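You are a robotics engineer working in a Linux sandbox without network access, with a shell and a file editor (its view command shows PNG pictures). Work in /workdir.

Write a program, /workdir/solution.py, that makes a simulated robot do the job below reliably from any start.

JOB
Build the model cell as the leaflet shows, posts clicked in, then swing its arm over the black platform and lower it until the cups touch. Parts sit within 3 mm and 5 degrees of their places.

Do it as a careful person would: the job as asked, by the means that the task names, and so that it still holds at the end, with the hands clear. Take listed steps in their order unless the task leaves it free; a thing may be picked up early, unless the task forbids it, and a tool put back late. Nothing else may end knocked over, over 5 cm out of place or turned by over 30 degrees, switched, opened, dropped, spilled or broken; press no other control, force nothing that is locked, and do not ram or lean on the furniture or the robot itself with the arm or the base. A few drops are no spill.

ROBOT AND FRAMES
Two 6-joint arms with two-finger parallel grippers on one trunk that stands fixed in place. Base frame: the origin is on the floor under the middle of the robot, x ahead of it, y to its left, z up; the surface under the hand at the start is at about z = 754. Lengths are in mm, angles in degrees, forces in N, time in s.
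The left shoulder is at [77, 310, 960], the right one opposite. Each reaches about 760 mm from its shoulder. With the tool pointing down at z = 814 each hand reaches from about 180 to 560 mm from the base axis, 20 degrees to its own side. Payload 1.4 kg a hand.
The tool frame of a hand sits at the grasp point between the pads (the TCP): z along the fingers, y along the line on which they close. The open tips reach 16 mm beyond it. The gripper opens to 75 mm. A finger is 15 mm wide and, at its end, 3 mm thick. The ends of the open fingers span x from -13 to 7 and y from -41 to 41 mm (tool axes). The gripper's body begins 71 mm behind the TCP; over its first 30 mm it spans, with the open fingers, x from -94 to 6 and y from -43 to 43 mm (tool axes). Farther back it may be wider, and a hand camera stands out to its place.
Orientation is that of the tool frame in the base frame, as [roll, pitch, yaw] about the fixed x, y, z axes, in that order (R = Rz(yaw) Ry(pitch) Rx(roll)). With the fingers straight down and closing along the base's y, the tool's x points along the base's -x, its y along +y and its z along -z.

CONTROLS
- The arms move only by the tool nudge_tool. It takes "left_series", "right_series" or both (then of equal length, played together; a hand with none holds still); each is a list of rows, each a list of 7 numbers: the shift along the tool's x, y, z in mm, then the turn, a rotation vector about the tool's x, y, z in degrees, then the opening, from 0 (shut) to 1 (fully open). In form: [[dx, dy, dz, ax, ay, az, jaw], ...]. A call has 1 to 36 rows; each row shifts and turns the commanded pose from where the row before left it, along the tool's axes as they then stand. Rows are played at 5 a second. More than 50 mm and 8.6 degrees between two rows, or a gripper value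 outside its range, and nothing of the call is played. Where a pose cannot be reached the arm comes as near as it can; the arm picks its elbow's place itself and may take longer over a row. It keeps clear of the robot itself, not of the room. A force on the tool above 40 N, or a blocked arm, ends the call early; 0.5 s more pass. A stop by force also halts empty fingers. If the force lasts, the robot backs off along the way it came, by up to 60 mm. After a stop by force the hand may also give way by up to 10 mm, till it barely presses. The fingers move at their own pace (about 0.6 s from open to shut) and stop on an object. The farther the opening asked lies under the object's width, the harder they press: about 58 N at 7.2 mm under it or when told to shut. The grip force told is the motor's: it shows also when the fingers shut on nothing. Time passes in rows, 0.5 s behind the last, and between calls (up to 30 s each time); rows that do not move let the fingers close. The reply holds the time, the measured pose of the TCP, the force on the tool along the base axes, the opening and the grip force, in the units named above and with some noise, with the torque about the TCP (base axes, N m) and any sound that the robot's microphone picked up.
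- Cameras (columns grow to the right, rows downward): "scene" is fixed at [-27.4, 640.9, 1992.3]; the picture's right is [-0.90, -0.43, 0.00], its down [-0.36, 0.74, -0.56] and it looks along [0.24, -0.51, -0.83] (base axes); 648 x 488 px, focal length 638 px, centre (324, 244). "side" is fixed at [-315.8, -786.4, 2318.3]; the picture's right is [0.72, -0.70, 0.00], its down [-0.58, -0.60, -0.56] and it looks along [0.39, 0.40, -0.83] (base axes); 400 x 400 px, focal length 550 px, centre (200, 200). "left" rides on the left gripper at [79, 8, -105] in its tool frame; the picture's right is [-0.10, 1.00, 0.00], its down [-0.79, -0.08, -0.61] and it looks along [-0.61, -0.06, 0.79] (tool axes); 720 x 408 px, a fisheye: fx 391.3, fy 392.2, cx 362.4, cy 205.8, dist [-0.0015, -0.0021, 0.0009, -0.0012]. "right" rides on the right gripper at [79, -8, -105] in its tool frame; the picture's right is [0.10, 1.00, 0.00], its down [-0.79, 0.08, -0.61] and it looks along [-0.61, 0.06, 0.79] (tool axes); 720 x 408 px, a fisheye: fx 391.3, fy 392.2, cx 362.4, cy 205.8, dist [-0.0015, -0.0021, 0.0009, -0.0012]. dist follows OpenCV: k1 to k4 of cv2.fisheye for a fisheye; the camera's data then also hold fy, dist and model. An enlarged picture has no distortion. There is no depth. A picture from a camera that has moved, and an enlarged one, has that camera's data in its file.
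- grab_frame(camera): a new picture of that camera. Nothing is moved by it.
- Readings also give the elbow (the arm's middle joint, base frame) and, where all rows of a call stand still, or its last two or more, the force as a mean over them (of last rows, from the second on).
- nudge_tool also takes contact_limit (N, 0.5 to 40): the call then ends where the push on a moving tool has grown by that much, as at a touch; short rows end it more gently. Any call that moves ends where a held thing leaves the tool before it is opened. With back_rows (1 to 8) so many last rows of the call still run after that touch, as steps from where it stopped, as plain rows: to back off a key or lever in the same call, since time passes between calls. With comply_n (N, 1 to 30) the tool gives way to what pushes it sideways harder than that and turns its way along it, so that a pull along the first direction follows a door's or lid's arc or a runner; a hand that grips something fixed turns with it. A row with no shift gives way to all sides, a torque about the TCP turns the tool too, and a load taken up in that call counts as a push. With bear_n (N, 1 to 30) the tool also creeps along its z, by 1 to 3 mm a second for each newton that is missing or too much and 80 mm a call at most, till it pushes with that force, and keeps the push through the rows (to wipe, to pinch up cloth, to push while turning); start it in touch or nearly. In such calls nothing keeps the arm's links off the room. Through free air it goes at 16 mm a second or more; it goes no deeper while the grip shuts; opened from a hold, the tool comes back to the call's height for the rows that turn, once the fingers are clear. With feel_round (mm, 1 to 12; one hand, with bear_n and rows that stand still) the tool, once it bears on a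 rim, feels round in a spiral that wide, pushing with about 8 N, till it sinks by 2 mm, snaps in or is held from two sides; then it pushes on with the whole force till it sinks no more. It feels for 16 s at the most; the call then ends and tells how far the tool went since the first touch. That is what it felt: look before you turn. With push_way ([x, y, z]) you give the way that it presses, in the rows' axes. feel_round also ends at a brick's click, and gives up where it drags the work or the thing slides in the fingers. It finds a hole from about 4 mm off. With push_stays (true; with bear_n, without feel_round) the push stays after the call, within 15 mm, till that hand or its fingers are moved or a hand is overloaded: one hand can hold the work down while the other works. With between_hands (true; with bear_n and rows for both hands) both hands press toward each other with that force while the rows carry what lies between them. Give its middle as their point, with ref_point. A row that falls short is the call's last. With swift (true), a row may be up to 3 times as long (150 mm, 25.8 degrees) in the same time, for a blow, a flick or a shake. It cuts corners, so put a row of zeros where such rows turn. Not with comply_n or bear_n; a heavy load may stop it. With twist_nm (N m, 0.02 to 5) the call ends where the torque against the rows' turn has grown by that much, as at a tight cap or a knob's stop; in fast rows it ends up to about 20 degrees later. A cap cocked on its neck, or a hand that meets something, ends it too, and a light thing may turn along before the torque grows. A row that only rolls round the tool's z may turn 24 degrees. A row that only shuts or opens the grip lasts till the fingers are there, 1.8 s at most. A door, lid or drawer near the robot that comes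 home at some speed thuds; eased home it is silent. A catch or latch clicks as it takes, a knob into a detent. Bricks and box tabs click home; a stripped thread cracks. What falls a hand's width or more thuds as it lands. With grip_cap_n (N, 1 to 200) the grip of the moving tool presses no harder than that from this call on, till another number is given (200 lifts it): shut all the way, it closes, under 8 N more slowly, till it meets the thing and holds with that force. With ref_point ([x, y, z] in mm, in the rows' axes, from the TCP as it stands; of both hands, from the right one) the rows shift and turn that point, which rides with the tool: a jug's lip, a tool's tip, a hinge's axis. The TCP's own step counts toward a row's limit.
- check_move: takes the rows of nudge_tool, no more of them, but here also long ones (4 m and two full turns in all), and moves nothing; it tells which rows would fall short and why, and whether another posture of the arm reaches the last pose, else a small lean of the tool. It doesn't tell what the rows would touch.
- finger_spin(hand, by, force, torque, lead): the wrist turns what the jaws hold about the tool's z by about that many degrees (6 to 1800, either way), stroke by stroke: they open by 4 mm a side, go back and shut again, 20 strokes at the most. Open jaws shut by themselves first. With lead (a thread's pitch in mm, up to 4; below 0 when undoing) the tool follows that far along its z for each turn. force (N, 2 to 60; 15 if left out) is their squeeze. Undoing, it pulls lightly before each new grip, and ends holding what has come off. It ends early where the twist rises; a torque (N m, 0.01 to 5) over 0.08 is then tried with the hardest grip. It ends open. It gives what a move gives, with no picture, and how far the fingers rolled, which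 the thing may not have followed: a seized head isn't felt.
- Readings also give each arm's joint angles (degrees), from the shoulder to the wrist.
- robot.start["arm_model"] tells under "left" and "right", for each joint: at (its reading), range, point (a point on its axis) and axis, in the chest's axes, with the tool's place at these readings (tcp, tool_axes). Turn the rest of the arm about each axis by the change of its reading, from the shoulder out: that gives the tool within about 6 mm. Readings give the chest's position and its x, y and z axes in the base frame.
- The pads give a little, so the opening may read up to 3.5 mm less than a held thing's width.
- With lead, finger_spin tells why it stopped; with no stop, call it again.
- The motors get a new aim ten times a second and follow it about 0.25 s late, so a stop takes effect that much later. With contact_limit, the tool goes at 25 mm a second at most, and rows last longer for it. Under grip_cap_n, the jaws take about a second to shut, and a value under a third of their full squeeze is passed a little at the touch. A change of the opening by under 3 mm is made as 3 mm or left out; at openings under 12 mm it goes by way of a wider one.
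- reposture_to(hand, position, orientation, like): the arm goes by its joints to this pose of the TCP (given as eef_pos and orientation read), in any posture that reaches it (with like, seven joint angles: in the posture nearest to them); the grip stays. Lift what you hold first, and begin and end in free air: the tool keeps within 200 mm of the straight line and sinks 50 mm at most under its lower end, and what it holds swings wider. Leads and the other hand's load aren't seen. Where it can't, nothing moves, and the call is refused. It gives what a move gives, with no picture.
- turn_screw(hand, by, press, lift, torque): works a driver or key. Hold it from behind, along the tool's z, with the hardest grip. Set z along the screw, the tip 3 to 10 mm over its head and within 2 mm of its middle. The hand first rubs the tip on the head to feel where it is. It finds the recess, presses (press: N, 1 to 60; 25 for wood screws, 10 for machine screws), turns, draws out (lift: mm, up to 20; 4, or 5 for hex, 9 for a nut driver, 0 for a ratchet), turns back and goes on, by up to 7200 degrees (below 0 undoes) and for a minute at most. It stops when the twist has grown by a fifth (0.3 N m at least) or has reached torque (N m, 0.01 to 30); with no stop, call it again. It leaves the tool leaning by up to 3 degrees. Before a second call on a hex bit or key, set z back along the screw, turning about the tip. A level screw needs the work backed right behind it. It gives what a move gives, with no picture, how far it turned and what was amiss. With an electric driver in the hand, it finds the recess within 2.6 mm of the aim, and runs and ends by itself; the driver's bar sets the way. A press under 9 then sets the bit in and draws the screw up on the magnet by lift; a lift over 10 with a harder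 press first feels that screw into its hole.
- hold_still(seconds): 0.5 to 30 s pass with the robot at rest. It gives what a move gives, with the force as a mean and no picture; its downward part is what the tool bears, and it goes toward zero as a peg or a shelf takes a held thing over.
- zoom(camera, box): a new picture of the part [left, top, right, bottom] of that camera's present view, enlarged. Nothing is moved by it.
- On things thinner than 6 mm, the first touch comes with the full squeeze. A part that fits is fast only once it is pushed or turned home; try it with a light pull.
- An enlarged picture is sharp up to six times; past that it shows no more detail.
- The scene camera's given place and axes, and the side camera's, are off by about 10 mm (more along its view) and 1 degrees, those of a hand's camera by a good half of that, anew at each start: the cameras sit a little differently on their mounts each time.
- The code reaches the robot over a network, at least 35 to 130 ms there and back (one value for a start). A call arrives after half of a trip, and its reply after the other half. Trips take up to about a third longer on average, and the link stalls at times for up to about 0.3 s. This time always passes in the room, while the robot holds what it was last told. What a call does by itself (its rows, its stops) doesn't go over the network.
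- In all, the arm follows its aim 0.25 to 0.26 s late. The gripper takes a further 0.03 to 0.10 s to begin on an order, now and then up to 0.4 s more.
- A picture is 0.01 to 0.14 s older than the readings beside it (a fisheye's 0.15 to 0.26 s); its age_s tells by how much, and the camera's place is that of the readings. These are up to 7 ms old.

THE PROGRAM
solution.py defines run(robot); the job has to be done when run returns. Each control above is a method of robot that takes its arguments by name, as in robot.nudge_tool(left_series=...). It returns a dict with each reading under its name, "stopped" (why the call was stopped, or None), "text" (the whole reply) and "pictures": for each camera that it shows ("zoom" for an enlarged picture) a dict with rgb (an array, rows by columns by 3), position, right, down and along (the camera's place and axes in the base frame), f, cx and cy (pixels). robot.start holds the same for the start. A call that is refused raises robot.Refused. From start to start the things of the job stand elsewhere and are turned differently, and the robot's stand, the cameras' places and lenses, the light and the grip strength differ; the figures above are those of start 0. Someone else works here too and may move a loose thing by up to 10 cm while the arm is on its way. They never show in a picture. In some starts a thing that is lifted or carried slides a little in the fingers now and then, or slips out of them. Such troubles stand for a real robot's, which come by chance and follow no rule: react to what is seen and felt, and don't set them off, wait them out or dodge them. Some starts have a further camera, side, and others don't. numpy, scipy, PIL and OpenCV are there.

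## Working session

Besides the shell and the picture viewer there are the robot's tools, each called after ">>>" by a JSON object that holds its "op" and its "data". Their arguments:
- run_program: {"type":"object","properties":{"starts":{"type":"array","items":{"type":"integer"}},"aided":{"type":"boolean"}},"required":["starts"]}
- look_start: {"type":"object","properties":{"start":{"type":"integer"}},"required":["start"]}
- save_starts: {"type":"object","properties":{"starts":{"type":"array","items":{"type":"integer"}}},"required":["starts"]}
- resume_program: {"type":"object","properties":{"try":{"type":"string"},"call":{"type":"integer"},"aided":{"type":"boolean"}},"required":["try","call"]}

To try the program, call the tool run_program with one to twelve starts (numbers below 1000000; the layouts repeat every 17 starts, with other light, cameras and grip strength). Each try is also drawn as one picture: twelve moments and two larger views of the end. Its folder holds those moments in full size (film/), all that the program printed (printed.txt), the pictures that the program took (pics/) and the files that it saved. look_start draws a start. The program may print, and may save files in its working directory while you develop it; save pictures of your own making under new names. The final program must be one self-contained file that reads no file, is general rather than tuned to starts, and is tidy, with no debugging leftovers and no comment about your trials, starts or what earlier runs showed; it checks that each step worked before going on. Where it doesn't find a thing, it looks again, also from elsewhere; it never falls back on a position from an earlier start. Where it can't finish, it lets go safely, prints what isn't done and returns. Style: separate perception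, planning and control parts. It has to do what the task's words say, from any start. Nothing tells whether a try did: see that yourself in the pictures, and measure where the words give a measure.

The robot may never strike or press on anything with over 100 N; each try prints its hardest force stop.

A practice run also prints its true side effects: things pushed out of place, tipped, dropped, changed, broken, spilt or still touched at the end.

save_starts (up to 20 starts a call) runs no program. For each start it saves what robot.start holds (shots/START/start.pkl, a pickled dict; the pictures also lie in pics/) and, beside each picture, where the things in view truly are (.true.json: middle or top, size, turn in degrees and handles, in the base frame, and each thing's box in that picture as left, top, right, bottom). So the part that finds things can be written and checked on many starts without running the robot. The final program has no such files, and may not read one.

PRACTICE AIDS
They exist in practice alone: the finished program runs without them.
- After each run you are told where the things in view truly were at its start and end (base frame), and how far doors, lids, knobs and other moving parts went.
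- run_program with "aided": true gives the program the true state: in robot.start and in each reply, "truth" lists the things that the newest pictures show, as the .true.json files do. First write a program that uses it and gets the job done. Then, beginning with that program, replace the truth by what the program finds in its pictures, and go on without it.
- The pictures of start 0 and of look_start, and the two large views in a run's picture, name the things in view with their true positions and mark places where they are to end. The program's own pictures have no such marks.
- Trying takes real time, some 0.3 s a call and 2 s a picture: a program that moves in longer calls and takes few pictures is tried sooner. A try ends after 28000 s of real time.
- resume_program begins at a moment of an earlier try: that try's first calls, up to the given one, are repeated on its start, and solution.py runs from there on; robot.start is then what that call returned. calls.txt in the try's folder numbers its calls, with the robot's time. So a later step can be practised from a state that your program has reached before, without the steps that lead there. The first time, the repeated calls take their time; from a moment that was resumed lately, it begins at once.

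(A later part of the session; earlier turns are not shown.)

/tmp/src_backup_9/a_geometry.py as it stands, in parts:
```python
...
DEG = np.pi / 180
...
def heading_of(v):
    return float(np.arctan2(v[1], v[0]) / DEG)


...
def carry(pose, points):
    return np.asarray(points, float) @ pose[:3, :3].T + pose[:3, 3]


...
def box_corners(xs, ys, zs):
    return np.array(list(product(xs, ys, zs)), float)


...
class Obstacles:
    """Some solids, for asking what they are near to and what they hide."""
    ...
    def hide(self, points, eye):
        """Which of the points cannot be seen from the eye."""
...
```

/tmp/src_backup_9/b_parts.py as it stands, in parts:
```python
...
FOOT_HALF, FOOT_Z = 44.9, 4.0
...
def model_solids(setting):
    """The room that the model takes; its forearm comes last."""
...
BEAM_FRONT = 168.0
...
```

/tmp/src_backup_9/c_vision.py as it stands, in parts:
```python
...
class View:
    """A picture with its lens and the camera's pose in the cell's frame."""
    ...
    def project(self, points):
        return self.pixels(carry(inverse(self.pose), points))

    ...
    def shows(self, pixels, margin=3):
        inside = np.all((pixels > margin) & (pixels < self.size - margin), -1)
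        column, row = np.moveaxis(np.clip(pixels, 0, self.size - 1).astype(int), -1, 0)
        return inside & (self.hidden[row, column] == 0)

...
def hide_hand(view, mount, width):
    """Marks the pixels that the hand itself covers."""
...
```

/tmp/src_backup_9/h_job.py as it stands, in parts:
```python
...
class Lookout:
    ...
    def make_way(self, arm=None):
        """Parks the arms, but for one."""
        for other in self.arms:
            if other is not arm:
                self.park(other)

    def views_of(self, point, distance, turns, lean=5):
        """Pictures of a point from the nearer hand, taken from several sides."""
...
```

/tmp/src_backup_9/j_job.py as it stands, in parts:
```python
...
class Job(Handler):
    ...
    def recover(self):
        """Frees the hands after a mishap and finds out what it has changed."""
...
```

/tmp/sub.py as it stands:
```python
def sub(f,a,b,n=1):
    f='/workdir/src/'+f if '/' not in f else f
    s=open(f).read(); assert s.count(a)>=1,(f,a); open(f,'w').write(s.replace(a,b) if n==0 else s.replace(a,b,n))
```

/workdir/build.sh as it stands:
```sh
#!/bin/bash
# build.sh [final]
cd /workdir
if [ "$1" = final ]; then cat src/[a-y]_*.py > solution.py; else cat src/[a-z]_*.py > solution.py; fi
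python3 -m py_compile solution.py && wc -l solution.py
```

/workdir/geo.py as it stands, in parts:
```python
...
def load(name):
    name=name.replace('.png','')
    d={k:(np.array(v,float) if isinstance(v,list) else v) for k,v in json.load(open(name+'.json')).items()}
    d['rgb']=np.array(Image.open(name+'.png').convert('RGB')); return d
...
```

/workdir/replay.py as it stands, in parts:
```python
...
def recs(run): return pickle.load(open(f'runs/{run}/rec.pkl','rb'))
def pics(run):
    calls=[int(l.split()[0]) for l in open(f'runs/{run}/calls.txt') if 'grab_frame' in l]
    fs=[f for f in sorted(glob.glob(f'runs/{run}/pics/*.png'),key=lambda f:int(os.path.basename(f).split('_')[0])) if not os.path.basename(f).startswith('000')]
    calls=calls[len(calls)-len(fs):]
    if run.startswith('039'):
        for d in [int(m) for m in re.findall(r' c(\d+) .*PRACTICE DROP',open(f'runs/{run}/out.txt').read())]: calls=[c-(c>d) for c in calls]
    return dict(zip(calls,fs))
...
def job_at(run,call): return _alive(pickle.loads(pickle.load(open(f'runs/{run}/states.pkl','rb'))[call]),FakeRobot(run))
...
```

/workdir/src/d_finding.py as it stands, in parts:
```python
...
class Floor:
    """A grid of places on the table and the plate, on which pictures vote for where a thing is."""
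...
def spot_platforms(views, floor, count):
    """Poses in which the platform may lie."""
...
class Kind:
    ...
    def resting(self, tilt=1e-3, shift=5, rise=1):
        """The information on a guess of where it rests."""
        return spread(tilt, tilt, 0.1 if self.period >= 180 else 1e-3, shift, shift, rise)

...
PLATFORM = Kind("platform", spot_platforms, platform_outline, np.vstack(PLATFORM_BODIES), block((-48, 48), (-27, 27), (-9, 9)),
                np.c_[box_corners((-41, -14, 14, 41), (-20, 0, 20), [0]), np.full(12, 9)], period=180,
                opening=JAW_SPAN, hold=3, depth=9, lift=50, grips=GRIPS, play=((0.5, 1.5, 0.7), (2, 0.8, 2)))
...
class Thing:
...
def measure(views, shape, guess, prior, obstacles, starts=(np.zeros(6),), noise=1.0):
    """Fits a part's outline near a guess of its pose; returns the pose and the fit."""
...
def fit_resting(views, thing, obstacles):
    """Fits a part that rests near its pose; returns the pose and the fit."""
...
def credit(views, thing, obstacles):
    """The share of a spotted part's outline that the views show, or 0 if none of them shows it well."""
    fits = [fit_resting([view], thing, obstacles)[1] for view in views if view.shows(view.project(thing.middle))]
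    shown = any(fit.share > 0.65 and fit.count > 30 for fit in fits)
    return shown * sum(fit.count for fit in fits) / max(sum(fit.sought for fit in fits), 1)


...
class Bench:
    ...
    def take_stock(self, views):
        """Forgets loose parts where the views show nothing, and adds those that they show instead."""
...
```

View /workdir/v/a.png

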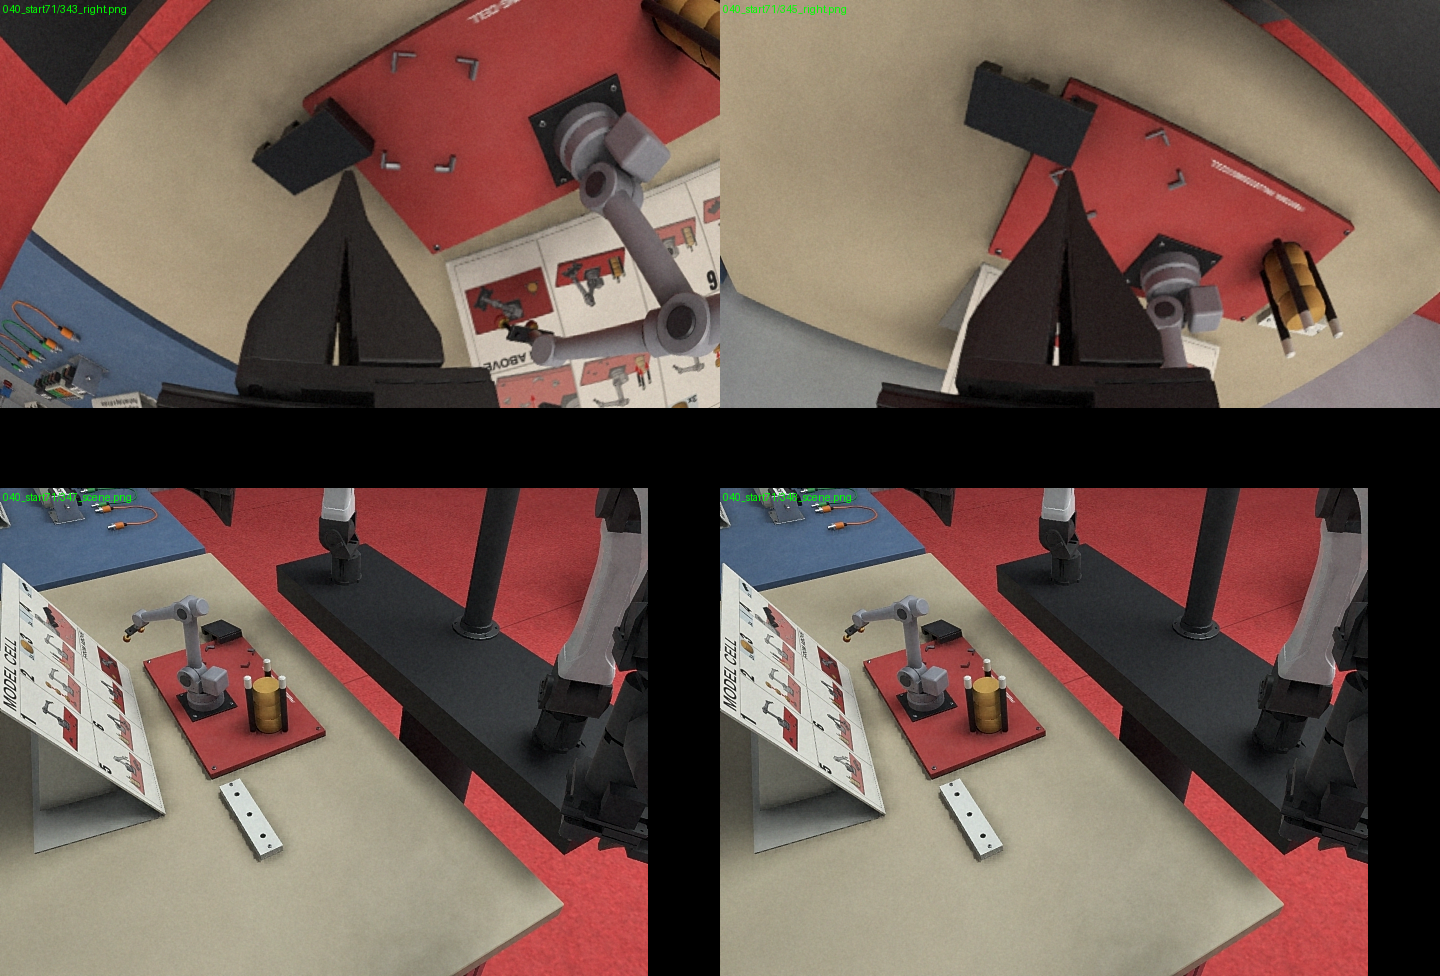

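```bash
cd /workdir && ./build.sh >/dev/null; cat lib.py | head -30; cat src/z_dev.py | sed -n 1,120p | cut -c1-210; cat src/b_parts.py | sed -n 1,75p
```

```text
import glob,pickle,json
exec(''.join(open(f).read() for f in sorted(glob.glob('/workdir/src/[a-y]_*.py'))))
from geo import load
from PIL import Image
np.set_printoptions(precision=2,suppress=True,linewidth=200)
def overlay(view,edges,to_camera,reach=3,scale=2,im=None):
    if im is None:
        im=cv2.resize(np.clip(view.rgb*(1-.3*(view.hidden[...,None]>0)),0,255).astype(np.uint8),None,fx=scale,fy=scale,interpolation=cv2.INTER_CUBIC)
    for e in edges:
        l=carry(to_camera,e.points); px=view.pixels(l)
        for p in px[view.shows(px)&(l[:,2]>0)]: cv2.circle(im,tuple(np.round((p*scale-.5)*8).astype(int).tolist()),8,(0,255,0),-1,cv2.LINE_AA,3)
        P,q,n,_=match_edge(view,e,to_camera,reach)
        d=np.linalg.norm(view.pixels(carry(to_camera,P))-q,axis=1)
        for p,dd in zip(q,d): cv2.circle(im,tuple(np.round((p*scale-.5)*8).astype(int).tolist()),8,(0,255,255) if dd<.6 else (255,0,255),-1,cv2.LINE_AA,3)
    return im
def tiles(ims,cols,out='v/a.png',scale=1):
    h=max(i.shape[0] for i in ims);w=max(i.shape[1] for i in ims);W=np.zeros((h*((len(ims)+cols-1)//cols),w*cols,3),np.uint8)
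    for k,i in enumerate(ims): W[k//cols*h:k//cols*h+i.shape[0],k%cols*w:k%cols*w+i.shape[1]]=i
    Image.fromarray(cv2.resize(W,None,fx=scale,fy=scale,interpolation=cv2.INTER_AREA)).save(out)


# ---- development hooks (not part of the final program) ----
import copy as _copy, time as _time, traceback as _tb, pickle as _pk, os as _os
np.set_printoptions(precision=2, suppress=True, linewidth=220)
_MOST, _TROUBLES = 460, 5
_out = open('out.txt', 'w', buffering=1); _t0 = _time.time(); _n = {'call': 0, 'fit': 0}; _rec = []
def _log(*a): print('%6.1f c%d' % (_time.time() - _t0, _n['call']), *a, file=_out)
def _kname(k): return next(n.lower() for n, v in globals().items() if v is k)
def _hl(T):
    return 'p%s h%.0f l%.0f' % (T[:3, 3].round(1), heading_of(np.cross(T[:3, 1], UP)), np.degrees(np.arctan2(T[:3, 2] @ unit(np.cross(T[:3, 1], UP)), -T[2, 2])))
class _Spy:
    def __init__(s, r): s._r = r; s.start = r.start; _n['truth'] = r.start.get('truth'); _truth('x', UP)
    def __getattr__(s, k):
        f = getattr(s._r, k)
        if k == 'Refused': return f
        def g(**kw):
            _n['call'] in _states or _snap(); _n['call'] += 1
            if _n['call'] > _MOST or _n.get('troubles', 0) > _TROUBLES: raise RuntimeError('dev cap')
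            r = f(**kw)
            for p in r.get('pictures', {}).values(): p['_call'] = _n['call']
            if r.get('truth'): _n['truth'] = r['truth']
            return r
        return g
def _wrap(owner, name, after):
    f = owner[name] if isinstance(owner, dict) else getattr(owner, name)
    def g(*a, **k):
        t = _time.time(); r = f(*a, **k); after(r, _time.time() - t, *a, **k); return r
    owner.__setitem__(name, g) if isinstance(owner, dict) else setattr(owner, name, g)
_vi = View.__init__
def _view_init(s, p): _vi(s, p); s.picture = p
View.__init__ = _view_init
def _after_play(r, t, arm, poses, rest=2, **o):
    e = step_between(arm.aim, arm.reading)
    extra = [l[:130] for l in arm.reply['text'].splitlines() if not l.startswith(('left_', 'right_', 'chest', 'time_s', 'left joints', 'right joints'))]
    _log('   play', arm.side[0], len(poses), o or '', _hl(arm.tool), 'err', e[3:].round(1), 'r%.1f' % (norm(e[:3]) / DEG), 'F', arm.force.round(0), 'w', arm.width, *extra)
    _rec.append(dict(what='play', call=_n['call'], side=arm.side, aim=arm.aim, angles=arm.angles, reply={k: v for k, v in arm.reply.items() if k.startswith(arm.side)}))
_wrap(Arm, 'play', _after_play)
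def _draw(view, edges, pose):
    im = np.ascontiguousarray(cv2.resize(view.picture['rgb'], None, fx=2, fy=2, interpolation=cv2.INTER_CUBIC)); tc = inverse(view.pose) @ pose
    for e in edges:
        l = carry(tc, e.points); px = view.pixels(l)
        for p in px[view.shows(px) & (l[:, 2] > 0)]: cv2.circle(im, tuple(np.round((p * 2 - .5) * 8).astype(int).tolist()), 8, (0, 255, 0), -1, cv2.LINE_AA, 3)
    return im
def _after_locate(r, t, view, expected, cov, obstacles):
    view.plate = plate_outline(view.pose[:3, 3], obstacles) if r else []
    d = (view.pose @ frame((0, 0, 130)))[:3, 3] - (expected @ frame((0, 0, 130)))[:3, 3]
    _log('  plate', 'sh %.2f n %d rot %s tcp %s' % (r.share, r.count, (r.x[:3] / DEG).round(2), d.round(1)) if r else None)
    _rec.append(dict(what='plate', call=_n['call'], pose=view.pose, expected=expected, cov=cov, obstacles=vars(obstacles)))
_wrap(globals(), 'locate_camera', _after_locate)
def _truth(name, place):
    T = _n.get('truth') or []; T = T['things'] if isinstance(T, dict) else T
    for t in T:
        if t['name'] == 'model arm turret': _n['pivot'] = vec(*t['pivot'][:2], 754)
    if 'pivot' not in _n: return ''
    near = [(np.array(t['centre']) - _n['pivot'] - (55 * UP - 1 if name == 'post' else 0) * UP, t.get('yaw')) for t in T if name.split()[-1] in t['name']]
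    return 'TRUE %s %s' % min(near, key=lambda p: norm(p[0] - place)) if near else ''
def _after_measure(r, t, views, shape, guess, prior, obstacles, *a, **k):
    _n.setdefault('fits', []).append(r)
_wrap(globals(), 'measure', _after_measure)
def _report(what, pose, views, kind, guess, obstacles, **more):
    fits, _n['fits'] = _n['fits'], []; v = views[-1]; shown = pose if pose is not None else fits[0][0]
    _log('  ' + what, _kname(kind), pose is not None and pose[:3, 3].round(1), 'h%.0f' % heading_of(shown[:, 0]), 'tilt', (shown[:2, 2] / DEG).round(1), 'd', (step_between(guess, shown) / [DEG, DEG, DEG, 1, 1, 
         *['%s%.2f/%d' % ('*' * (p is pose), f.share, f.count) for p, f in sorted(fits, key=lambda x: -x[1].share)[:3]], _truth(kind.name, shown[:3, 3]))
    _rec.append(dict(what=what, call=_n['call'], kind=_kname(kind), calls=[x.picture.get('_call') for x in views], poses=[x.pose for x in views], guess=guess, result=pose, obstacles=vars(obstacles), hidden=[np.
    edges = [e._replace(points=carry(shown, e.points)) for e in kind.outline(carry(inverse(shown), v.pose[:3, 3]))] + getattr(v, 'plate', [])
    cv2.imwrite('fit_%03d.jpg' % _n['call'], _draw(v, edges, np.eye(4))[..., ::-1], [1, 80])
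_wrap(globals(), 'measure_resting', lambda r, t, views, thing, ob, wide: _report('resting', r and r.pose, views, (r or thing).kind, thing.pose, ob, wide=wide))
_wrap(globals(), 'measure_held', lambda r, t, view, kind, guess, ob: _report('held', r, [view], kind, guess, ob))
_wrap(Planner, 'route', lambda r, t, s, a, b: _log('  route', len(r), 'clear %.0f..%.0f' % (s.clearance(a), s.clearance(b)), 'q', (b / DEG).round(), 't%.1f' % t))
_wrap(globals(), 'plan_transfer', lambda r, t, s, th, *a: _log(' plan', _kname(th.kind), th.place.round(), r and (round(r.score), r.arm.side, r.lean, round(heading_of(r.pose[:, 0])), round(r.opening)), 't%.1f' 
_wrap(globals(), 'plan_handhold', lambda r, t, b, goal: _log(' handhold', goal, r and (round(r.score), r.arm.side, r.point.round(), _hl(r.grip), r.grip[2, 1].round(2), r.end), 't%.1f' % t))
def _after_model(r, t, views, guesses, sigma):
    _log('  model', r, 'guesses', len(guesses), guesses[0], 'TRUE', [x.get('now') for x in (_n.get('truth') or []) if 'now' in x]); v = views[-1]; pose = model_pose(guesses[0] if r is None else r)
    edges = [e._replace(points=carry(pose, e.points)) for e in model_outline(carry(inverse(pose), v.pose[:3, 3]))] + getattr(v, 'plate', [])
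    cv2.imwrite('fit_%03d.jpg' % _n['call'], _draw(v, edges, np.eye(4))[..., ::-1], [1, 80])
_wrap(globals(), 'measure_model', _after_model)
_wrap(globals(), 'model_setting', lambda r, *a: _log('  setting', r))
_wrap(Bench, 'take_stock', lambda r, t, s, v: _n.__setitem__('fits', []) or _log(' stock', [(_kname(x.kind)[:2], *x.place[:2].round().tolist()) for x in s.things if not x.built], 't%.1f' % t))
_ti = Trouble.__init__
def _trouble(s, *a): _ti(s, *a); _n['troubles'] = _n.get('troubles', 0) + 1; _log('TROUBLE', type(s).__name__, *a); print('c%d' % _n['call'], *a)
Trouble.__init__ = _trouble
_states = {}
def _plain(o):
    if isinstance(o, _Spy): return ('robot',)
    if isinstance(o, Kind): return ('kind', _kname(o))
    if isinstance(o, tuple) and hasattr(o, '_fields'): return ('nt', type(o).__name__, [_plain(x) for x in o])
    if isinstance(o, Job): o = _copy.copy(o); del o.arms
    if type(o).__name__ in ('Job', 'Arm', 'Chain', 'Calibration', 'Bench', 'Thing', 'Load'):
        return ('obj', type(o).__name__, {k: _plain({a: b for a, b in v.items() if a != 'pictures'} if k == 'reply' else v) for k, v in vars(o).items()})
    if isinstance(o, (list, tuple)): return (type(o).__name__, [_plain(x) for x in o])
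    if isinstance(o, dict): return ('dict', {k: _plain(v) for k, v in o.items()})
    return ('raw', o.copy() if isinstance(o, np.ndarray) else o)
def _alive(p, robot):
    t = p[0]
    if t == 'robot': return robot
    if t == 'kind': return globals()[p[1].upper().replace(' ', '_')]
    if t == 'nt': return globals()[p[1]](*[_alive(x, robot) for x in p[2]])
    if t == 'obj':
        o = object.__new__(globals()[p[1]]); vars(o).update({k: _alive(v, robot) for k, v in p[2].items()})
        if p[1] == 'Job': o.arms = o.bench.arms
        return o
    if t in ('list', 'tuple'): return {'list': list, 'tuple': tuple}[t](_alive(x, robot) for x in p[1])
    if t == 'dict': return {k: _alive(v, robot) for k, v in p[1].items()}
    return p[1]
_wrap(Job, '__init__', lambda r, t, s, robot: _n.__setitem__('job', s))
def _snap(*a, **k): _states[_n['call']] = _pk.dumps(_plain(_n['job']))
_pl = Arm.play
def _play(s, *a, **k): _snap(); return _pl(s, *a, **k)
Arm.play = _play
_run = run
def run(robot):
    robot = _Spy(robot)
    try:
        if '_STATE' in globals():
            _n['call'] = _CALL; _n['job'] = _alive(_pk.loads(_STATE), robot); experiment(_n['job'])
        elif 'experiment' in globals(): experiment(Job(robot))
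        else: _run(robot)
    except Exception as e: _log('CRASH', repr(e), '' if 'dev cap' in repr(e) else _tb.format_exc()[-900:]); print('CRASH', repr(e))
    _snap(); _log('end'); _pk.dump(_rec, open('rec.pkl', 'wb')); _pk.dump(_states, open('states.pkl', 'wb'))
# ---------------------------------------------------------------------------------------------
# The kit's and the hand's dimensions
# ---------------------------------------------------------------------------------------------

PLATE_TOP = 754.0  # about so high above the floor
TABLE_Z = -14.0
PLATE = (-154.8, 65.0, -194.8, 184.8)
FOOT_HALF, FOOT_Z = 44.9, 4.0
DISC, DISC_RADIUS = vec(-75, 120, 0), 26.0
HOLE_HEADINGS, HOLE_CIRCLE, HOLE_RADIUS = (0, 120, 240), 33.2, 4.3
HOLES = [DISC + HOLE_CIRCLE * level(heading) for heading in HOLE_HEADINGS]
NEST_HEADING = -127.9
NEST = 150 * level(NEST_HEADING)

CHEESE_HEIGHT, CHEESE_RADIUS, CHEESE_FACE_RADIUS = 30.0, 25.7, 23.0
POST_RADIUS, POST_HEIGHT, POST_CAP, PEG_LENGTH = 5.85, 117.0, 19.4, 10.0
PLATFORM_SIZE = vec(96, 54, 18)
LEAFLET_HALF, LEAFLET_SLOPE = 210.0, (vec(0, 0, TABLE_Z), vec(134, 0, 251))

# The model arm's setting is its swing and its rise in degrees, both counted from where it is to end.
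# Its joints are given in its own axes (outward, sideways, up) as the leaflet's first picture shows it.
SWING, RISE = 0, 1
FIRST_SETTING = vec(70, 35)
SHOULDER, ELBOW, WRIST, CUPS = vec(14, 0, 64), vec(4.1, 0, 196.6), vec(120.4, 0, 148.3), vec(151.5, 0, 103.8)
SIDEWAYS, FOREARM = vec(0, 1, 0), unit(WRIST - ELBOW)

JAW_SPAN = 75.0
FINGER_REACH = 16.0
# One finger as its camera sees it, in the tool's axes with y counted from its pad: tip, outer and inner edge.
FINGER_TIP = [vec(5.3, 0, 15.4), vec(6.7, 1.2, 13.5)]
FINGER_OUTER = [vec(5.9, 3.2, 13.9), vec(6.2, 7.5, -12.1), vec(8.6, 22.7, -55.3)]
FINGER_INNER = [FINGER_TIP[0], vec(-5.5, 0.1, 15.7), vec(-18.9, 0.2, 1), vec(-46, 1.8, -30.4), vec(-62.1, 3.8, -43)]

CHEESE_BODY = np.vstack([
    ring(CHEESE_RADIUS - (CHEESE_RADIUS - CHEESE_FACE_RADIUS) * s * s, s * (CHEESE_HEIGHT / 2 + 0.15))
    for s in np.linspace(-1, 1, 9)])
# Toppled parts have their own axes: z up, x along the part (from a post's cap to its peg), the origin where it is gripped.
ON_RIM = frame((0, 0, 0), turn([0, -90 * DEG, 0]))
LYING = shifted(ON_RIM, vec(105, 0, 0))
POST_BODY = np.vstack([ring(POST_RADIUS, 0), ring(POST_RADIUS, POST_HEIGHT)])
PLATFORM_BODIES = [box_corners((-48, 48), (-27, 27), (3.5, 9))] + [
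    box_corners((x - 8, x + 8), (-27, 27), (-9, 3.5)) for x in (-40, 0, 40)]


def ground_under(places):
    x, y = places[..., 0], places[..., 1]
    return np.where((PLATE[0] < x) & (x < PLATE[1]) & (PLATE[2] < y) & (y < PLATE[3]), 0.0, TABLE_Z)


def cone(start, end, first_radius, last_radius):
    pose, (_, _, half), _ = rod(start, end, 0)
    return carry(pose, np.vstack([ring(first_radius, -half, 36), ring(last_radius, half, 36)]))


MODEL_LINKS = [cone(SHOULDER, ELBOW, 12.7, 11.8), cone(ELBOW, WRIST, 12.5, 8.5),
               cone(WRIST - 9.7 * SIDEWAYS, WRIST + 9.7 * SIDEWAYS, 13.2, 13.2)]
MODEL_CUPS = [cone(CUPS + y * SIDEWAYS + vec(-2.8, 0, 3.9), CUPS + y * SIDEWAYS, 6.6, 6.6) for y in (-19, 19)]


def model_pose(setting):
    """The pose of the model arm's own axes."""
    hinge = frame(SHOULDER, turn(SIDEWAYS * (FIRST_SETTING[RISE] - setting[RISE]) * DEG)) @ frame(-SHOULDER)
    return upright((0, 0, 0), NEST_HEADING + setting[SWING]) @ hinge


def model_setting(point, place):
    """The setting at which a point in the model arm's plane is at this place."""
    rise = np.arctan2(place[2] - SHOULDER[2], norm(place[:2]) - SHOULDER[0]) - np.arctan2(*(point - SHOULDER)[::-2])
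    return vec(wrap(heading_of(place) - NEST_HEADING), FIRST_SETTING[RISE] + rise / DEG)


def model_solids(setting):
    """The room that the model takes; its forearm comes last."""
    on_turret = [block((-34, 34), (-34, 34), (0, 45), 15), rod(SHOULDER - 14 * SIDEWAYS, SHOULDER + 22 * SIDEWAYS, 25),
                 block((-58, -10), (-28, 28), (40, 98), 5)]
```

```bash
cd /workdir && cat > t61.py <<'EOF'
from replay import *
import sys
run='040_start71'
P=pics(run); R=[r for r in recs(run) if r['what']=='plate']
job=job_at(run,303); bench=job.bench
obstacles = Obstacles(bench.fixtures + model_solids(bench.setting))
ims=[]
for r in R:
    if not 300<=r['call']<=335 or r['call'] not in P or 'scene' in P[r['call']]: continue
    v=View(load(P[r['call']])); v.pose=r['pose']
    arm=[a for a in bench.arms if a.side in P[r['call']]][0]
    hide_hand(v,arm.calibration.mount,0)
    floor = Floor(carry(bench.chest, (BEAM_FRONT + 300, 0, 0)), 330, 760)
    v.hide(box_corners((-FOOT_HALF, FOOT_HALF), (-FOOT_HALF, FOOT_HALF), (0, FOOT_Z)))
    out=[]
    for pose in spot_platforms([v],floor,3):
        th=Thing(PLATFORM,pose); p,f=fit_resting([v],th,obstacles)
        p2,f2=measure([v],PLATFORM.outline,pose,PLATFORM.resting(0.12,5,6),obstacles)
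        out.append((pose[:3,3].round().tolist(),round(heading_of(pose[:,0])),round(f.share,2),f.count,'|',round(f2.share,2),p2[:3,3].round().tolist(),(p2[:2,2]/DEG).round().tolist()))
    print(r['call'],out)
EOF
python3 t61.py; grep -i "platform" runs/040_start71/printed.txt | head -3; ls runs/040_start71 | grep -v fit_
```

```text
301 [([-120.0, -212.0, -5.0], 100, np.float64(0.44), 102, '|', np.float64(0.93), [-118.0, -215.0, 2.0], [2.0, -11.0])]
303 [([-120.0, -216.0, -5.0], 100, np.float64(0.55), 135, '|', np.float64(0.94), [-118.0, -214.0, 4.0], [3.0, -11.0])]
308 [([-120.0, -216.0, -5.0], 100, np.float64(0.53), 131, '|', np.float64(0.96), [-117.0, -214.0, 3.0], [2.0, -11.0])]
310 [([-132.0, -232.0, -5.0], 0, np.float64(0.23), 50, '|', np.float64(0.39), [-135.0, -235.0, 0.0], [5.0, -9.0]), ([-256.0, -264.0, -5.0], 0, np.float64(0.42), 101, '|', np.float64(0.43), [-261.0, -263.0, -5.0], [-6.0, -3.0])]
312 []
314 []
316 [([60.0, 4.0, 9.0], 90, 0.0, 0, '|', 0.0, [60.0, 4.0, 9.0], [0.0, 0.0])]
318 []
320 []
322 []
324 []
326 []
329 []
332 []
334 []
c430 no platform is to be seen
calls.txt
film
film.png
out.txt
pics
printed.txt
rec.pkl
solution.py
states.pkl
```

```bash
cd /workdir && python3 - <<'EOF'
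from sub import sub
sub('d_finding.py', """    fits = [fit_resting([view], thing, obstacles)[1] for view in views if view.shows(view.project(thing.middle))]
    shown =""", """    def fit_in(view):
        if thing.kind is PLATFORM:  # one of its ends may be propped up
            return measure([view], platform_outline, thing.pose, PLATFORM.resting(0.12, 5, 6), obstacles)[1]
        return fit_resting([view], thing, obstacles)[1]

    fits = [fit_in(view) for view in views if view.shows(view.project(thing.middle))]
    shown =""")
EOF
cat exp.sh; cat e11.py; ls e*.py; cat e10.py | head -30; sed -n 1,12p runs/040_start71/calls.txt | cut -c1-120; grep -n "held thing left" runs/040_start71/calls.txt | cut -c1-150
```

```text
#!/bin/bash
# usage: exp.sh experiment_file [try_dir call]
cd /workdir; ./build.sh >/dev/null; cat $1 >> solution.py
if [ -n "$2" ]; then python3 - "$2" "$3" >> solution.py <<'P'
import sys,pickle,zlib,base64
s=pickle.load(open('runs/'+sys.argv[1]+'/states.pkl','rb'))[int(sys.argv[2])]
print("\nimport zlib as _z, base64 as _b\n_CALL=%s\n_STATE=_z.decompress(_b.b64decode(%r))"%(sys.argv[2],base64.b64encode(zlib.compress(s))))
P
fi; python3 -c "exec(compile(open('solution.py').read().replace(\"open('out.txt'\",\"open('/tmp/out.txt'\"),'s','exec'))"; wc solution.py

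# practice only: lets a carried part fall at a random moment, to exercise the recovery
import zlib as _zl
_MOST, _TROUBLES = 520, 5
_spy_init, _spy_get = _Spy.__init__, _Spy.__getattr__
def _init(s, r):
    _spy_init(s, r)
    g = np.random.default_rng(_zl.crc32(repr((r.start['left_eef_pos'], r.start['left_force'], r.start['right_force'])).encode()))
    if g.random() < 0.5: s.start = dict(r.start, pictures={k: v for k, v in r.start['pictures'].items() if k != 'side'})
    _n['drops'] = [[('post', 'post', 'post', 'platform')[g.integers(4)], int(g.integers(3)), g.uniform(0.05, 1)]]
    _log('DROPS', _n['drops'], list(s.start['pictures']))
def _get(s, k):
    f = _spy_get(s, k)
    if k != 'nudge_tool': return f
    def g(**kw):
        key = next(x for x in kw if x.endswith('_series')); rows = kw[key]; job = _n['job']
        arm = next((a for a in job.arms if a.side == key[:-7]), None)
        if arm and arm.holding and _n.get('travel') and len(rows) > 5:
            for d in _n['drops']:
                if d[0] == arm.load.kind.name and (d[0] == 'platform' or len(job.bench.built(arm.load.kind)) == d[1]):
                    _n['drops'].remove(d); j = int(d[2] * (len(rows) - 3)) + 1
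                    f(**{key: rows[:j] + [[*row[:6], min(1, (arm.width + 9) / 75)] for row in rows[j:j + 2]]})
                    r = dict(f(**{key: [[0] * 7]})); r['stopped'] = 'dropped for practice'; r['text'] += '\nstopped: PRACTICE DROP'
                    return r
        return f(**kw)
    return g
_Spy.__init__, _Spy.__getattr__ = _init, _get
_follow = Arm.follow
def _fo(s, route):
    _n['travel'] = True
    try: _follow(s, route)
    finally: _n['travel'] = False
Arm.follow = _fo
e1.py
e10.py
e11.py
e2.py
e3.py
e4.py
e5.py
e6.py
e7.py
e8.py
e9.py
ev.py

def experiment(job):
    b = job.bench
    b.vacated, b.missed = [], DISC
    job.misjudged = 0.0; job.landings = 0
    for a in job.arms: a.halted = a.side == 'right'; a.load = None
    a = job.arms[1]; a.aim = a.reading
    a.load = Load(CHEESE, np.eye(4), 49.4)
    job.recover()
    for _ in range(8):
        try:
            if job.stack_cheeses(): break
        except Trouble: job.recover()
1 3.1 s grab_frame
2 7.7 s nudge_tool
3 7.8 s grab_frame
4 10.2 s nudge_tool
5 10.2 s grab_frame
6 13.6 s nudge_tool
7 13.7 s grab_frame
8 16.2 s nudge_tool
9 16.3 s grab_frame
10 18.4 s nudge_tool
11 22.9 s nudge_tool
12 23.0 s grab_frame
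```

```bash
cd /workdir && cat > e12.py <<'EOF'

_MOST = _CALL + 200
def experiment(job):
    for t in job.bench.things + job.bench.vacated + job.bench.mistaken: t.failed = ()
    job.bench.take_stock(job.views_of(job.bench.missed, 320, (-30, 30))[1])
    steps = [job.stack_cheeses, job.fit_posts, job.seat_platform, job.swing_arm, job.lower_arm]
    for _ in range(20):
        try:
            if all(step() for step in steps): break
        except Trouble:
            with suppress(Trouble): job.recover()
    job.make_way()
EOF
./exp.sh e12.py 040_start71 299; sed -n 298,303p runs/040_start71/calls.txt
```

```text
  2492  14752 166511 solution.py
298 758.8 s grab_frame
299 761.3 s nudge_tool
300 763.3 s nudge_tool
301 763.4 s grab_frame
302 766.6 s nudge_tool
303 766.7 s grab_frameTraceback (most recent call last):
  File "<string>", line 1, in <module>
    exec(compile(open('solution.py').read().replace("open('out.txt'","open('/tmp/out.txt'"),'s','exec'))
    ~~~~^^^^^^^^^^^^^^^^^^^^^^^^^^^^^^^^^^^^^^^^^^^^^^^^^^^^^^^^^^^^^^^^^^^^^^^^^^^^^^^^^^^^^^^^^^^^^^^^
  File "s", line 2478, in <module>
NameError: name '_CALL' is not defined
```

```bash
cd /workdir && sed -i 's/^_MOST = _CALL + 200/_MOST = 520/' e12.py && ./exp.sh e12.py 040_start71 299
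```

```text
  2492  14750 166503 solution.py
```

>>> {"op": "resume_program", "data": {"try": "040_start71", "call": 299, "aided": true}}

```text
start 71: the program ran to its end; ended at 888 s after 66 calls; force stops 0; side effects: none; picture: runs/041_start71/film.png
truly, at the start (base frame, mm): model platform middle [274.0, -458.0, 749.0], turned -31.0 degrees; model cheese middle [416.0, 76.0, 755.0], turned -7.0 degrees; model cheese middle [538.0, 290.0, 755.0], turned 45.0 degrees; model cheese middle [376.0, 315.0, 755.0], turned -64.0 degrees; magazine post middle [490.0, 168.0, 808.0], turned -90.0 degrees; magazine post middle [490.0, 120.0, 808.0], turned -90.0 degrees; magazine post middle [490.0, 72.0, 808.0], turned -90.0 degrees; model arm middle [458.0, -196.0, 907.0], turned to 35.0 degrees (shut -6.0, open 40.0); model arm turret middle [446.0, -165.0, 803.0], turned to 70.0 degrees (shut -25.0, open 85.0); model cell leaflet middle [667.0, -174.0, 873.0], turned -98.0 degrees
truly, at the end (base frame, mm): model platform middle [353.0, -294.0, 763.0], turned 52.0 degrees; model cheese middle [370.0, -54.0, 769.0], turned -82.0 degrees; model cheese middle [370.0, -54.0, 829.0], turned 0.0 degrees; model cheese middle [371.0, -55.0, 799.0], turned -124.0 degrees; magazine post middle [353.0, -26.0, 809.0], turned -137.0 degrees; magazine post middle [403.0, -55.0, 809.0], turned -117.0 degrees; magazine post middle [353.0, -84.0, 809.0], turned -107.0 degrees; model arm middle [399.0, -233.0, 884.0], turned to -0.1 degrees (shut -6.0, open 40.0); model arm turret middle [454.0, -172.0, 803.0], turned to -0.2 degrees (shut -25.0, open 85.0)
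truly, parts that move: model arm turns from -6 (shut) to 40 (open) degrees: 35 at the start, -0.1 to 35.1 on the way, -0.1 at the end; model arm turret turns from -25 (shut) to 85 (open) degrees: 70 at the start, -1.2 to 70 on the way, -0.2 at the end
```

```bash
cd /workdir && ./build.sh && cp -r src /tmp/src_backup_10 && cat src/g_control.py src/e_kinematics.py
```

```text
2476 solution.py
# ---------------------------------------------------------------------------------------------
# Control: one arm with its gripper and camera
# ---------------------------------------------------------------------------------------------

MOST_LEAD = 7.0
MOST_PUSH = 37.0
STIFFNESS = 1000 * vec(80, 80, 75, 9, 9, 9)  # of the joints, in N mm a radian


class Halted(Trouble):
    """A move that the robot stopped early."""


@dataclass
class Load:
    """A held part, with its pose in the tool's axes."""
    kind: Kind
    pose: np.ndarray
    width: float


class Arm:
    """An arm with soft joints: it comes to rest some millimetres from its aim, which corrections make up for."""

    def __init__(self, robot, side, base, view):
        self.robot, self.side = robot, side
        self.chest = frame(robot.start["chest position"])
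        self.chain = Chain(robot.start["arm_model"][side], self.chest[:3, 3])
        self.told_mount = inverse(self.chain.tool) @ view.told_pose
        mount = find_mount(view, self.told_mount)
        self.calibration = Calibration(self.chain, base, self.told_mount if mount is None else mount)
        self.angles, self.aim = self.chain.home, self.chain.tool
        self.opening, self.width = JAW_SPAN, robot.start[side + "_grip_width"]
        self.load = None
        self.clicked = False
        self.halted = False  # a stop resets the command, to a pose that is known only roughly
        self.reply = robot.start

    @property
    def posture(self):
        return self.calibration.posture(self.angles)

    @property
    def tool(self):
        return self.posture.tool

    @property
    def aimed(self):
        """The true pose that the present command stands for."""
        return self.calibration.posture(self.chain.solve(self.aim, self.angles)).tool

    @property
    def holding(self):
        return self.load is not None and self.opening == 0 and self.width > self.load.width / 2

    @property
    def reading(self):
        return self.chain.posture(self.angles).tool

    @property
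    def lag(self):
        """How far the arm is from its command; in free air it mostly comes to rest at less than 1."""
        miss = step_between(self.aim, self.reading)
        return max(norm(miss[3:]) / 6.5, norm(miss[:3]) / (1.1 * DEG))

    @property
    def foot(self):
        return self.posture.points[0]

    @property
    def force(self):
        return self.calibration.base[:3, :3] @ self.reply[self.side + "_force"]

    def read(self, pose):
        """Sets the joint angles by the tool's pose, which is read more finely than they are."""
        coarse = np.delete(self.reply[self.side + "_joint angles"], 2) * DEG
        fine = self.chain.solve(pose, coarse)
        self.angles = coarse if fine is None else fine

    def play(self, aims, rest=2, **options):
        """Commands these poses, one a row; returns whether they were all played."""
        aims = [self.aim, *aims]
        steps = [inverse(a) @ b for a, b in zip(aims, aims[1:])] + [np.eye(4)] * rest
        rows = [[*step[:3, 3].tolist(), *(turn_vector(step[:3, :3]) / DEG).tolist(), self.opening / JAW_SPAN] for step in steps]
        self.aim = aims[-1]
        for first in range(0, len(rows), 36):
            self.reply = self.robot.nudge_tool(**{self.side + "_series": rows[first:first + 36]}, **options)
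            turned = Rotation.from_euler("xyz", self.reply[self.side + "_orientation"], degrees=True)
            self.read(frame(self.reply[self.side + "_eef_pos"], turned.as_matrix()))
            self.width = self.reply[self.side + "_grip_width"]
            self.clicked |= bool(re.search(r"^heard.*(snap|click)", self.reply["text"], re.MULTILINE))
            if self.reply["stopped"] or "out of reach" in self.reply["text"]:
                self.aim, self.halted = self.reading, True
                return False
        return True

    def go(self, aims, rest=2):
        if not self.play(aims, rest):
            raise Halted(f"the {self.side} arm did not get through its move")

    def follow(self, route):
        """Travels through a list of postures; where something holds the arm up, it returns by the same way."""
        aims = [self.aim]
        for a, b in zip(route, route[1:]):
            count = len(poses_between(aims[-1], self.chain.posture(b).tool, 30, 6.5))
            for angles in np.linspace(a, b, count + 1)[1:]:
                aims += poses_between(aims[-1], self.chain.posture(angles).tool, 45, 8)
            aims.append(aims[-1])
        self.go(aims[1:], rest=1)
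        if self.lag > 1:
            self.go([], rest=4)
        if self.lag > 1 and self.halted:
            self.aim = self.reading
        self.halted = False
        if self.lag > 2.5:
            self.go(aims[-2::-1])
            raise Trouble(f"something is in the {self.side} arm's way")

    def aim_for(self, tool):
        """What the readings are when the tool truly has this pose."""
        angles = self.calibration.solve(tool, self.angles)
        if angles is None:
            raise Trouble("a pose is out of reach")
        return self.chain.posture(angles).tool

    def move(self, *tools, step=15):
        """Goes on straight lines through true tool poses."""
        aims = [self.aim]
        for tool in tools:
            aims += poses_between(aims[-1], self.aim_for(tool), step, 4)
        self.go(aims[1:])

    def correct(self, tool, most_lead=MOST_LEAD):
        """Shifts the command by what the arm falls short of a near pose, but never far beyond that pose."""
        wanted = self.aim_for(tool)
        lead = self.aim[:3, 3] - self.reading[:3, 3]
        aim = shifted(wanted, lead * min(1, most_lead / (norm(lead) + 1e-9)))
        self.go(poses_between(self.aim, aim, max(norm(step_between(self.aim, aim)[3:]) / 2.9, 0.5), 4))

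    def settle(self, tool, tolerance, rounds=4):
        """Corrects until the tool is within the tolerance (in x, y and z) of a pose; returns whether it is."""
        for left in range(rounds, -1, -1):
            if norm((self.tool[:3, 3] - tool[:3, 3]) / tolerance) < 1:
                return True
            if left:
                self.correct(tool)
        return False

    def push(self, force, *tools):
        """Commands what the soft joints need in order to press straight down with a force while the tool has these poses."""
        aims, angles = [self.aim], self.angles
        for tool in tools:
            angles = self.chain.solve(self.aim_for(tool), angles)
            pose, axes, points = self.chain.posture(angles)
            bent = angles - force * UP @ joint_slopes(axes, points, pose[:3, 3])[3:] / STIFFNESS
            aims += poses_between(aims[-1], self.chain.posture(bent).tool, 8, 3)
        self.go(aims[1:])

    def press(self):
        """Pushes down, harder step by step, until something clicks or slides, and eases off."""
        start = self.tool
        with suppress(Halted):
            for count, force in enumerate(np.arange(7, 50, 3.5)):
                height = self.tool[2, 3]
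                self.push(force, shifted(start, (height - start[2, 3]) * UP))
                if self.clicked or height - self.tool[2, 3] > (3.5 if count else 8) or self.force[2] > MOST_PUSH:
                    break
        self.push(0, shifted(start, (self.tool[2, 3] - start[2, 3]) * UP))

    def shut(self, force=200):
        self.opening = 0.0
        self.play([], rest=1, grip_cap_n=force)

    def release(self, opening):
        """Opens the fingers, at first only a little so that the hand comes to rest close to what it held."""
        for self.opening in sorted({min(self.width + 8, opening), opening}):
            self.play([], rest=1)
        self.load = None

    def look(self, solids):
        """A picture from the hand's camera, placed by the plate where that shows."""
        return self.place_view(View(self.robot.grab_frame(camera=self.side)["pictures"][self.side]), solids)

    def place_view(self, view, solids):
        self.read(view.told_pose @ inverse(self.told_mount))
        hide_hand(view, self.calibration.mount, self.width)
        if self.load:
            solids = solids + placed_at(self.tool @ self.load.pose, [self.load.kind.solid])
        fit = locate_camera(view, *self.calibration.expected_camera(self.angles), Obstacles(solids))
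        if fit:
            self.calibration.learn(self.angles, view.pose, fit.information)
        return view


# ---------------------------------------------------------------------------------------------
# The arms: kinematics, and their calibration from pictures of the plate
# ---------------------------------------------------------------------------------------------

Posture = namedtuple("Posture", "tool axes points")


class Chain:
    """An arm's six joints in the robot's base frame, with angles in radians."""

    def __init__(self, model, chest):
        joints = [k for k, (low, high) in enumerate(model["range"]) if high > low]
        self.home = np.array(model["at"])[joints] * DEG
        self.limits = np.array(model["range"])[joints].T * DEG
        self.axes = unit(np.array(model["axis"], float)[joints])
        self.points = np.array(model["point"])[joints] + chest
        u, _, vt = np.linalg.svd(np.array(model["tool_axes"]).T)
        self.tool = frame(np.array(model["tcp"]) + chest, u @ vt)

    def posture(self, angles):
        rotation, shift, axes, points = np.eye(3), np.zeros(3), [], []
        for axis, point, angle in zip(self.axes, self.points, angles - self.home):
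            axes.append(rotation @ axis)
            points.append(rotation @ point + shift)
            rotation = rotation @ turn(axis * angle)
            shift = points[-1] - rotation @ point
        return Posture(frame(shift, rotation) @ self.tool, np.array(axes), np.array(points))

    def solve(self, tool, near):
        """The angles, found from a posture near them, that give this tool pose, or None."""
        angles = np.array(near, float)
        scale = vec(200, 200, 200, 1, 1, 1)
        for _ in range(25):
            posture = self.posture(angles)
            miss = step_between(posture.tool, tool) * scale
            if norm(miss) < 0.01:
                return angles
            slopes = joint_slopes(posture.axes, posture.points, posture.tool[:3, 3]) * scale[:, None]
            step = np.linalg.solve(slopes.T @ slopes + 4 * np.eye(6), slopes.T @ miss)
            angles = np.clip(angles + step * min(1, 0.5 / norm(step)), self.limits[0] - 0.2, self.limits[1] + 0.2)
        return None


def joint_slopes(axes, points, origin):
    """How a frame at the origin turns and shifts for each joint's turn, 6 by 6."""
    return np.vstack([axes.T, np.cross(axes, origin - points).T])


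class Calibration:
    """Tells where the tool truly is in the cell's frame, from the angles that the motors read.

    Its values are the pose of the arm's foot, each joint's zero, the sag of three joints under the
    arm's weight, and a last correction of the tool.
    """

    SIGMAS = np.r_[[0.8 * DEG] * 3, [15] * 3, [2.5 * DEG] * 6, [0.3 * DEG] * 3, [0.3 * DEG] * 3, [0.7] * 3]
    PLAY = np.diag(np.r_[[0.12 * DEG] * 3, [0.6] * 3] ** 2)

    def __init__(self, chain, base, mount):
        self.chain, self.first_base, self.mount = chain, base, mount
        self.values = np.zeros(len(self.SIGMAS))
        self.covariance = np.diag(self.SIGMAS ** 2)
        self.sightings = []

    @property
    def base(self):
        foot = frame(self.chain.points[0])
        return nudged(self.first_base @ foot, self.values[:6]) @ inverse(foot)

    def loads(self, angles):
        """The torques of the arm's weight on the shoulder, the elbow and the wrist, in N m."""
        tool, axes, points = self.chain.posture(angles)
        middles = np.array([points[1:3].mean(0), points[2:4].mean(0), carry(tool, (-40, 0, -140))])
        moments = np.cross(middles[None] - points[1:4, None], -UP) * vec(0.012, 0.010, 0.015)[:, None]
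        return np.sum(axes[1:4] * np.sum(moments * np.triu(np.ones((3, 3)))[..., None], 1), 1)

    def bend(self, angles):
        return self.values[6:12] + np.r_[0, self.values[12:15] * self.loads(angles), 0, 0]

    def posture(self, angles):
        """The true posture in the cell's frame."""
        tool, axes, points = self.chain.posture(angles + self.bend(angles))
        base = self.base
        return Posture(base @ tool @ nudged(np.eye(4), self.values[15:]), axes @ base[:3, :3].T, carry(base, points))

    def solve(self, tool, near):
        """The angles that the motors read when the tool truly has this pose, or None."""
        true = self.chain.solve(inverse(self.base) @ tool @ inverse(nudged(np.eye(4), self.values[15:])), near)
        return None if true is None else true - self.bend(true - self.bend(true))

    def camera(self, angles):
        """The camera's pose, and its slopes with respect to the values."""
        tool, axes, points = self.posture(angles)
        pose = tool @ self.mount
        joints = joint_slopes(axes, points, pose[:3, 3])
        foot, hand = (np.hstack([joint_slopes(rotation.T, origin, pose[:3, 3]), np.vstack([np.zeros((3, 3)), rotation])])
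                      for rotation, origin in ((np.eye(3), points[0]), (tool[:3, :3], tool[:3, 3])))
        return pose, np.hstack([foot, joints, joints[:, 1:4] * self.loads(angles), hand])

    def expected_camera(self, angles):
        """The camera's pose and its covariance."""
        pose, slopes = self.camera(angles)
        return pose, slopes @ self.covariance @ slopes.T + self.PLAY

    def learn(self, angles, camera, information):
        """Takes in a camera pose that was seen; it replaces an earlier one from much the same posture."""
        weight = np.linalg.solve(np.eye(6) + information @ self.PLAY, information)
        self.sightings = [s for s in self.sightings if np.abs(s[0] - angles).max() > 3 * DEG] + [(angles, camera, weight)]
        for _ in range(3 if len(self.sightings) < 4 else 1):
            normal, pull = np.diag(self.SIGMAS ** -2), -self.values / self.SIGMAS ** 2
            for at, seen, weight in self.sightings:
                pose, slopes = self.camera(at)
                normal += slopes.T @ weight @ slopes
                pull += slopes.T @ weight @ step_between(pose, seen)
            self.covariance = np.linalg.inv(normal)
            self.values = self.values + self.covariance @ pull
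```

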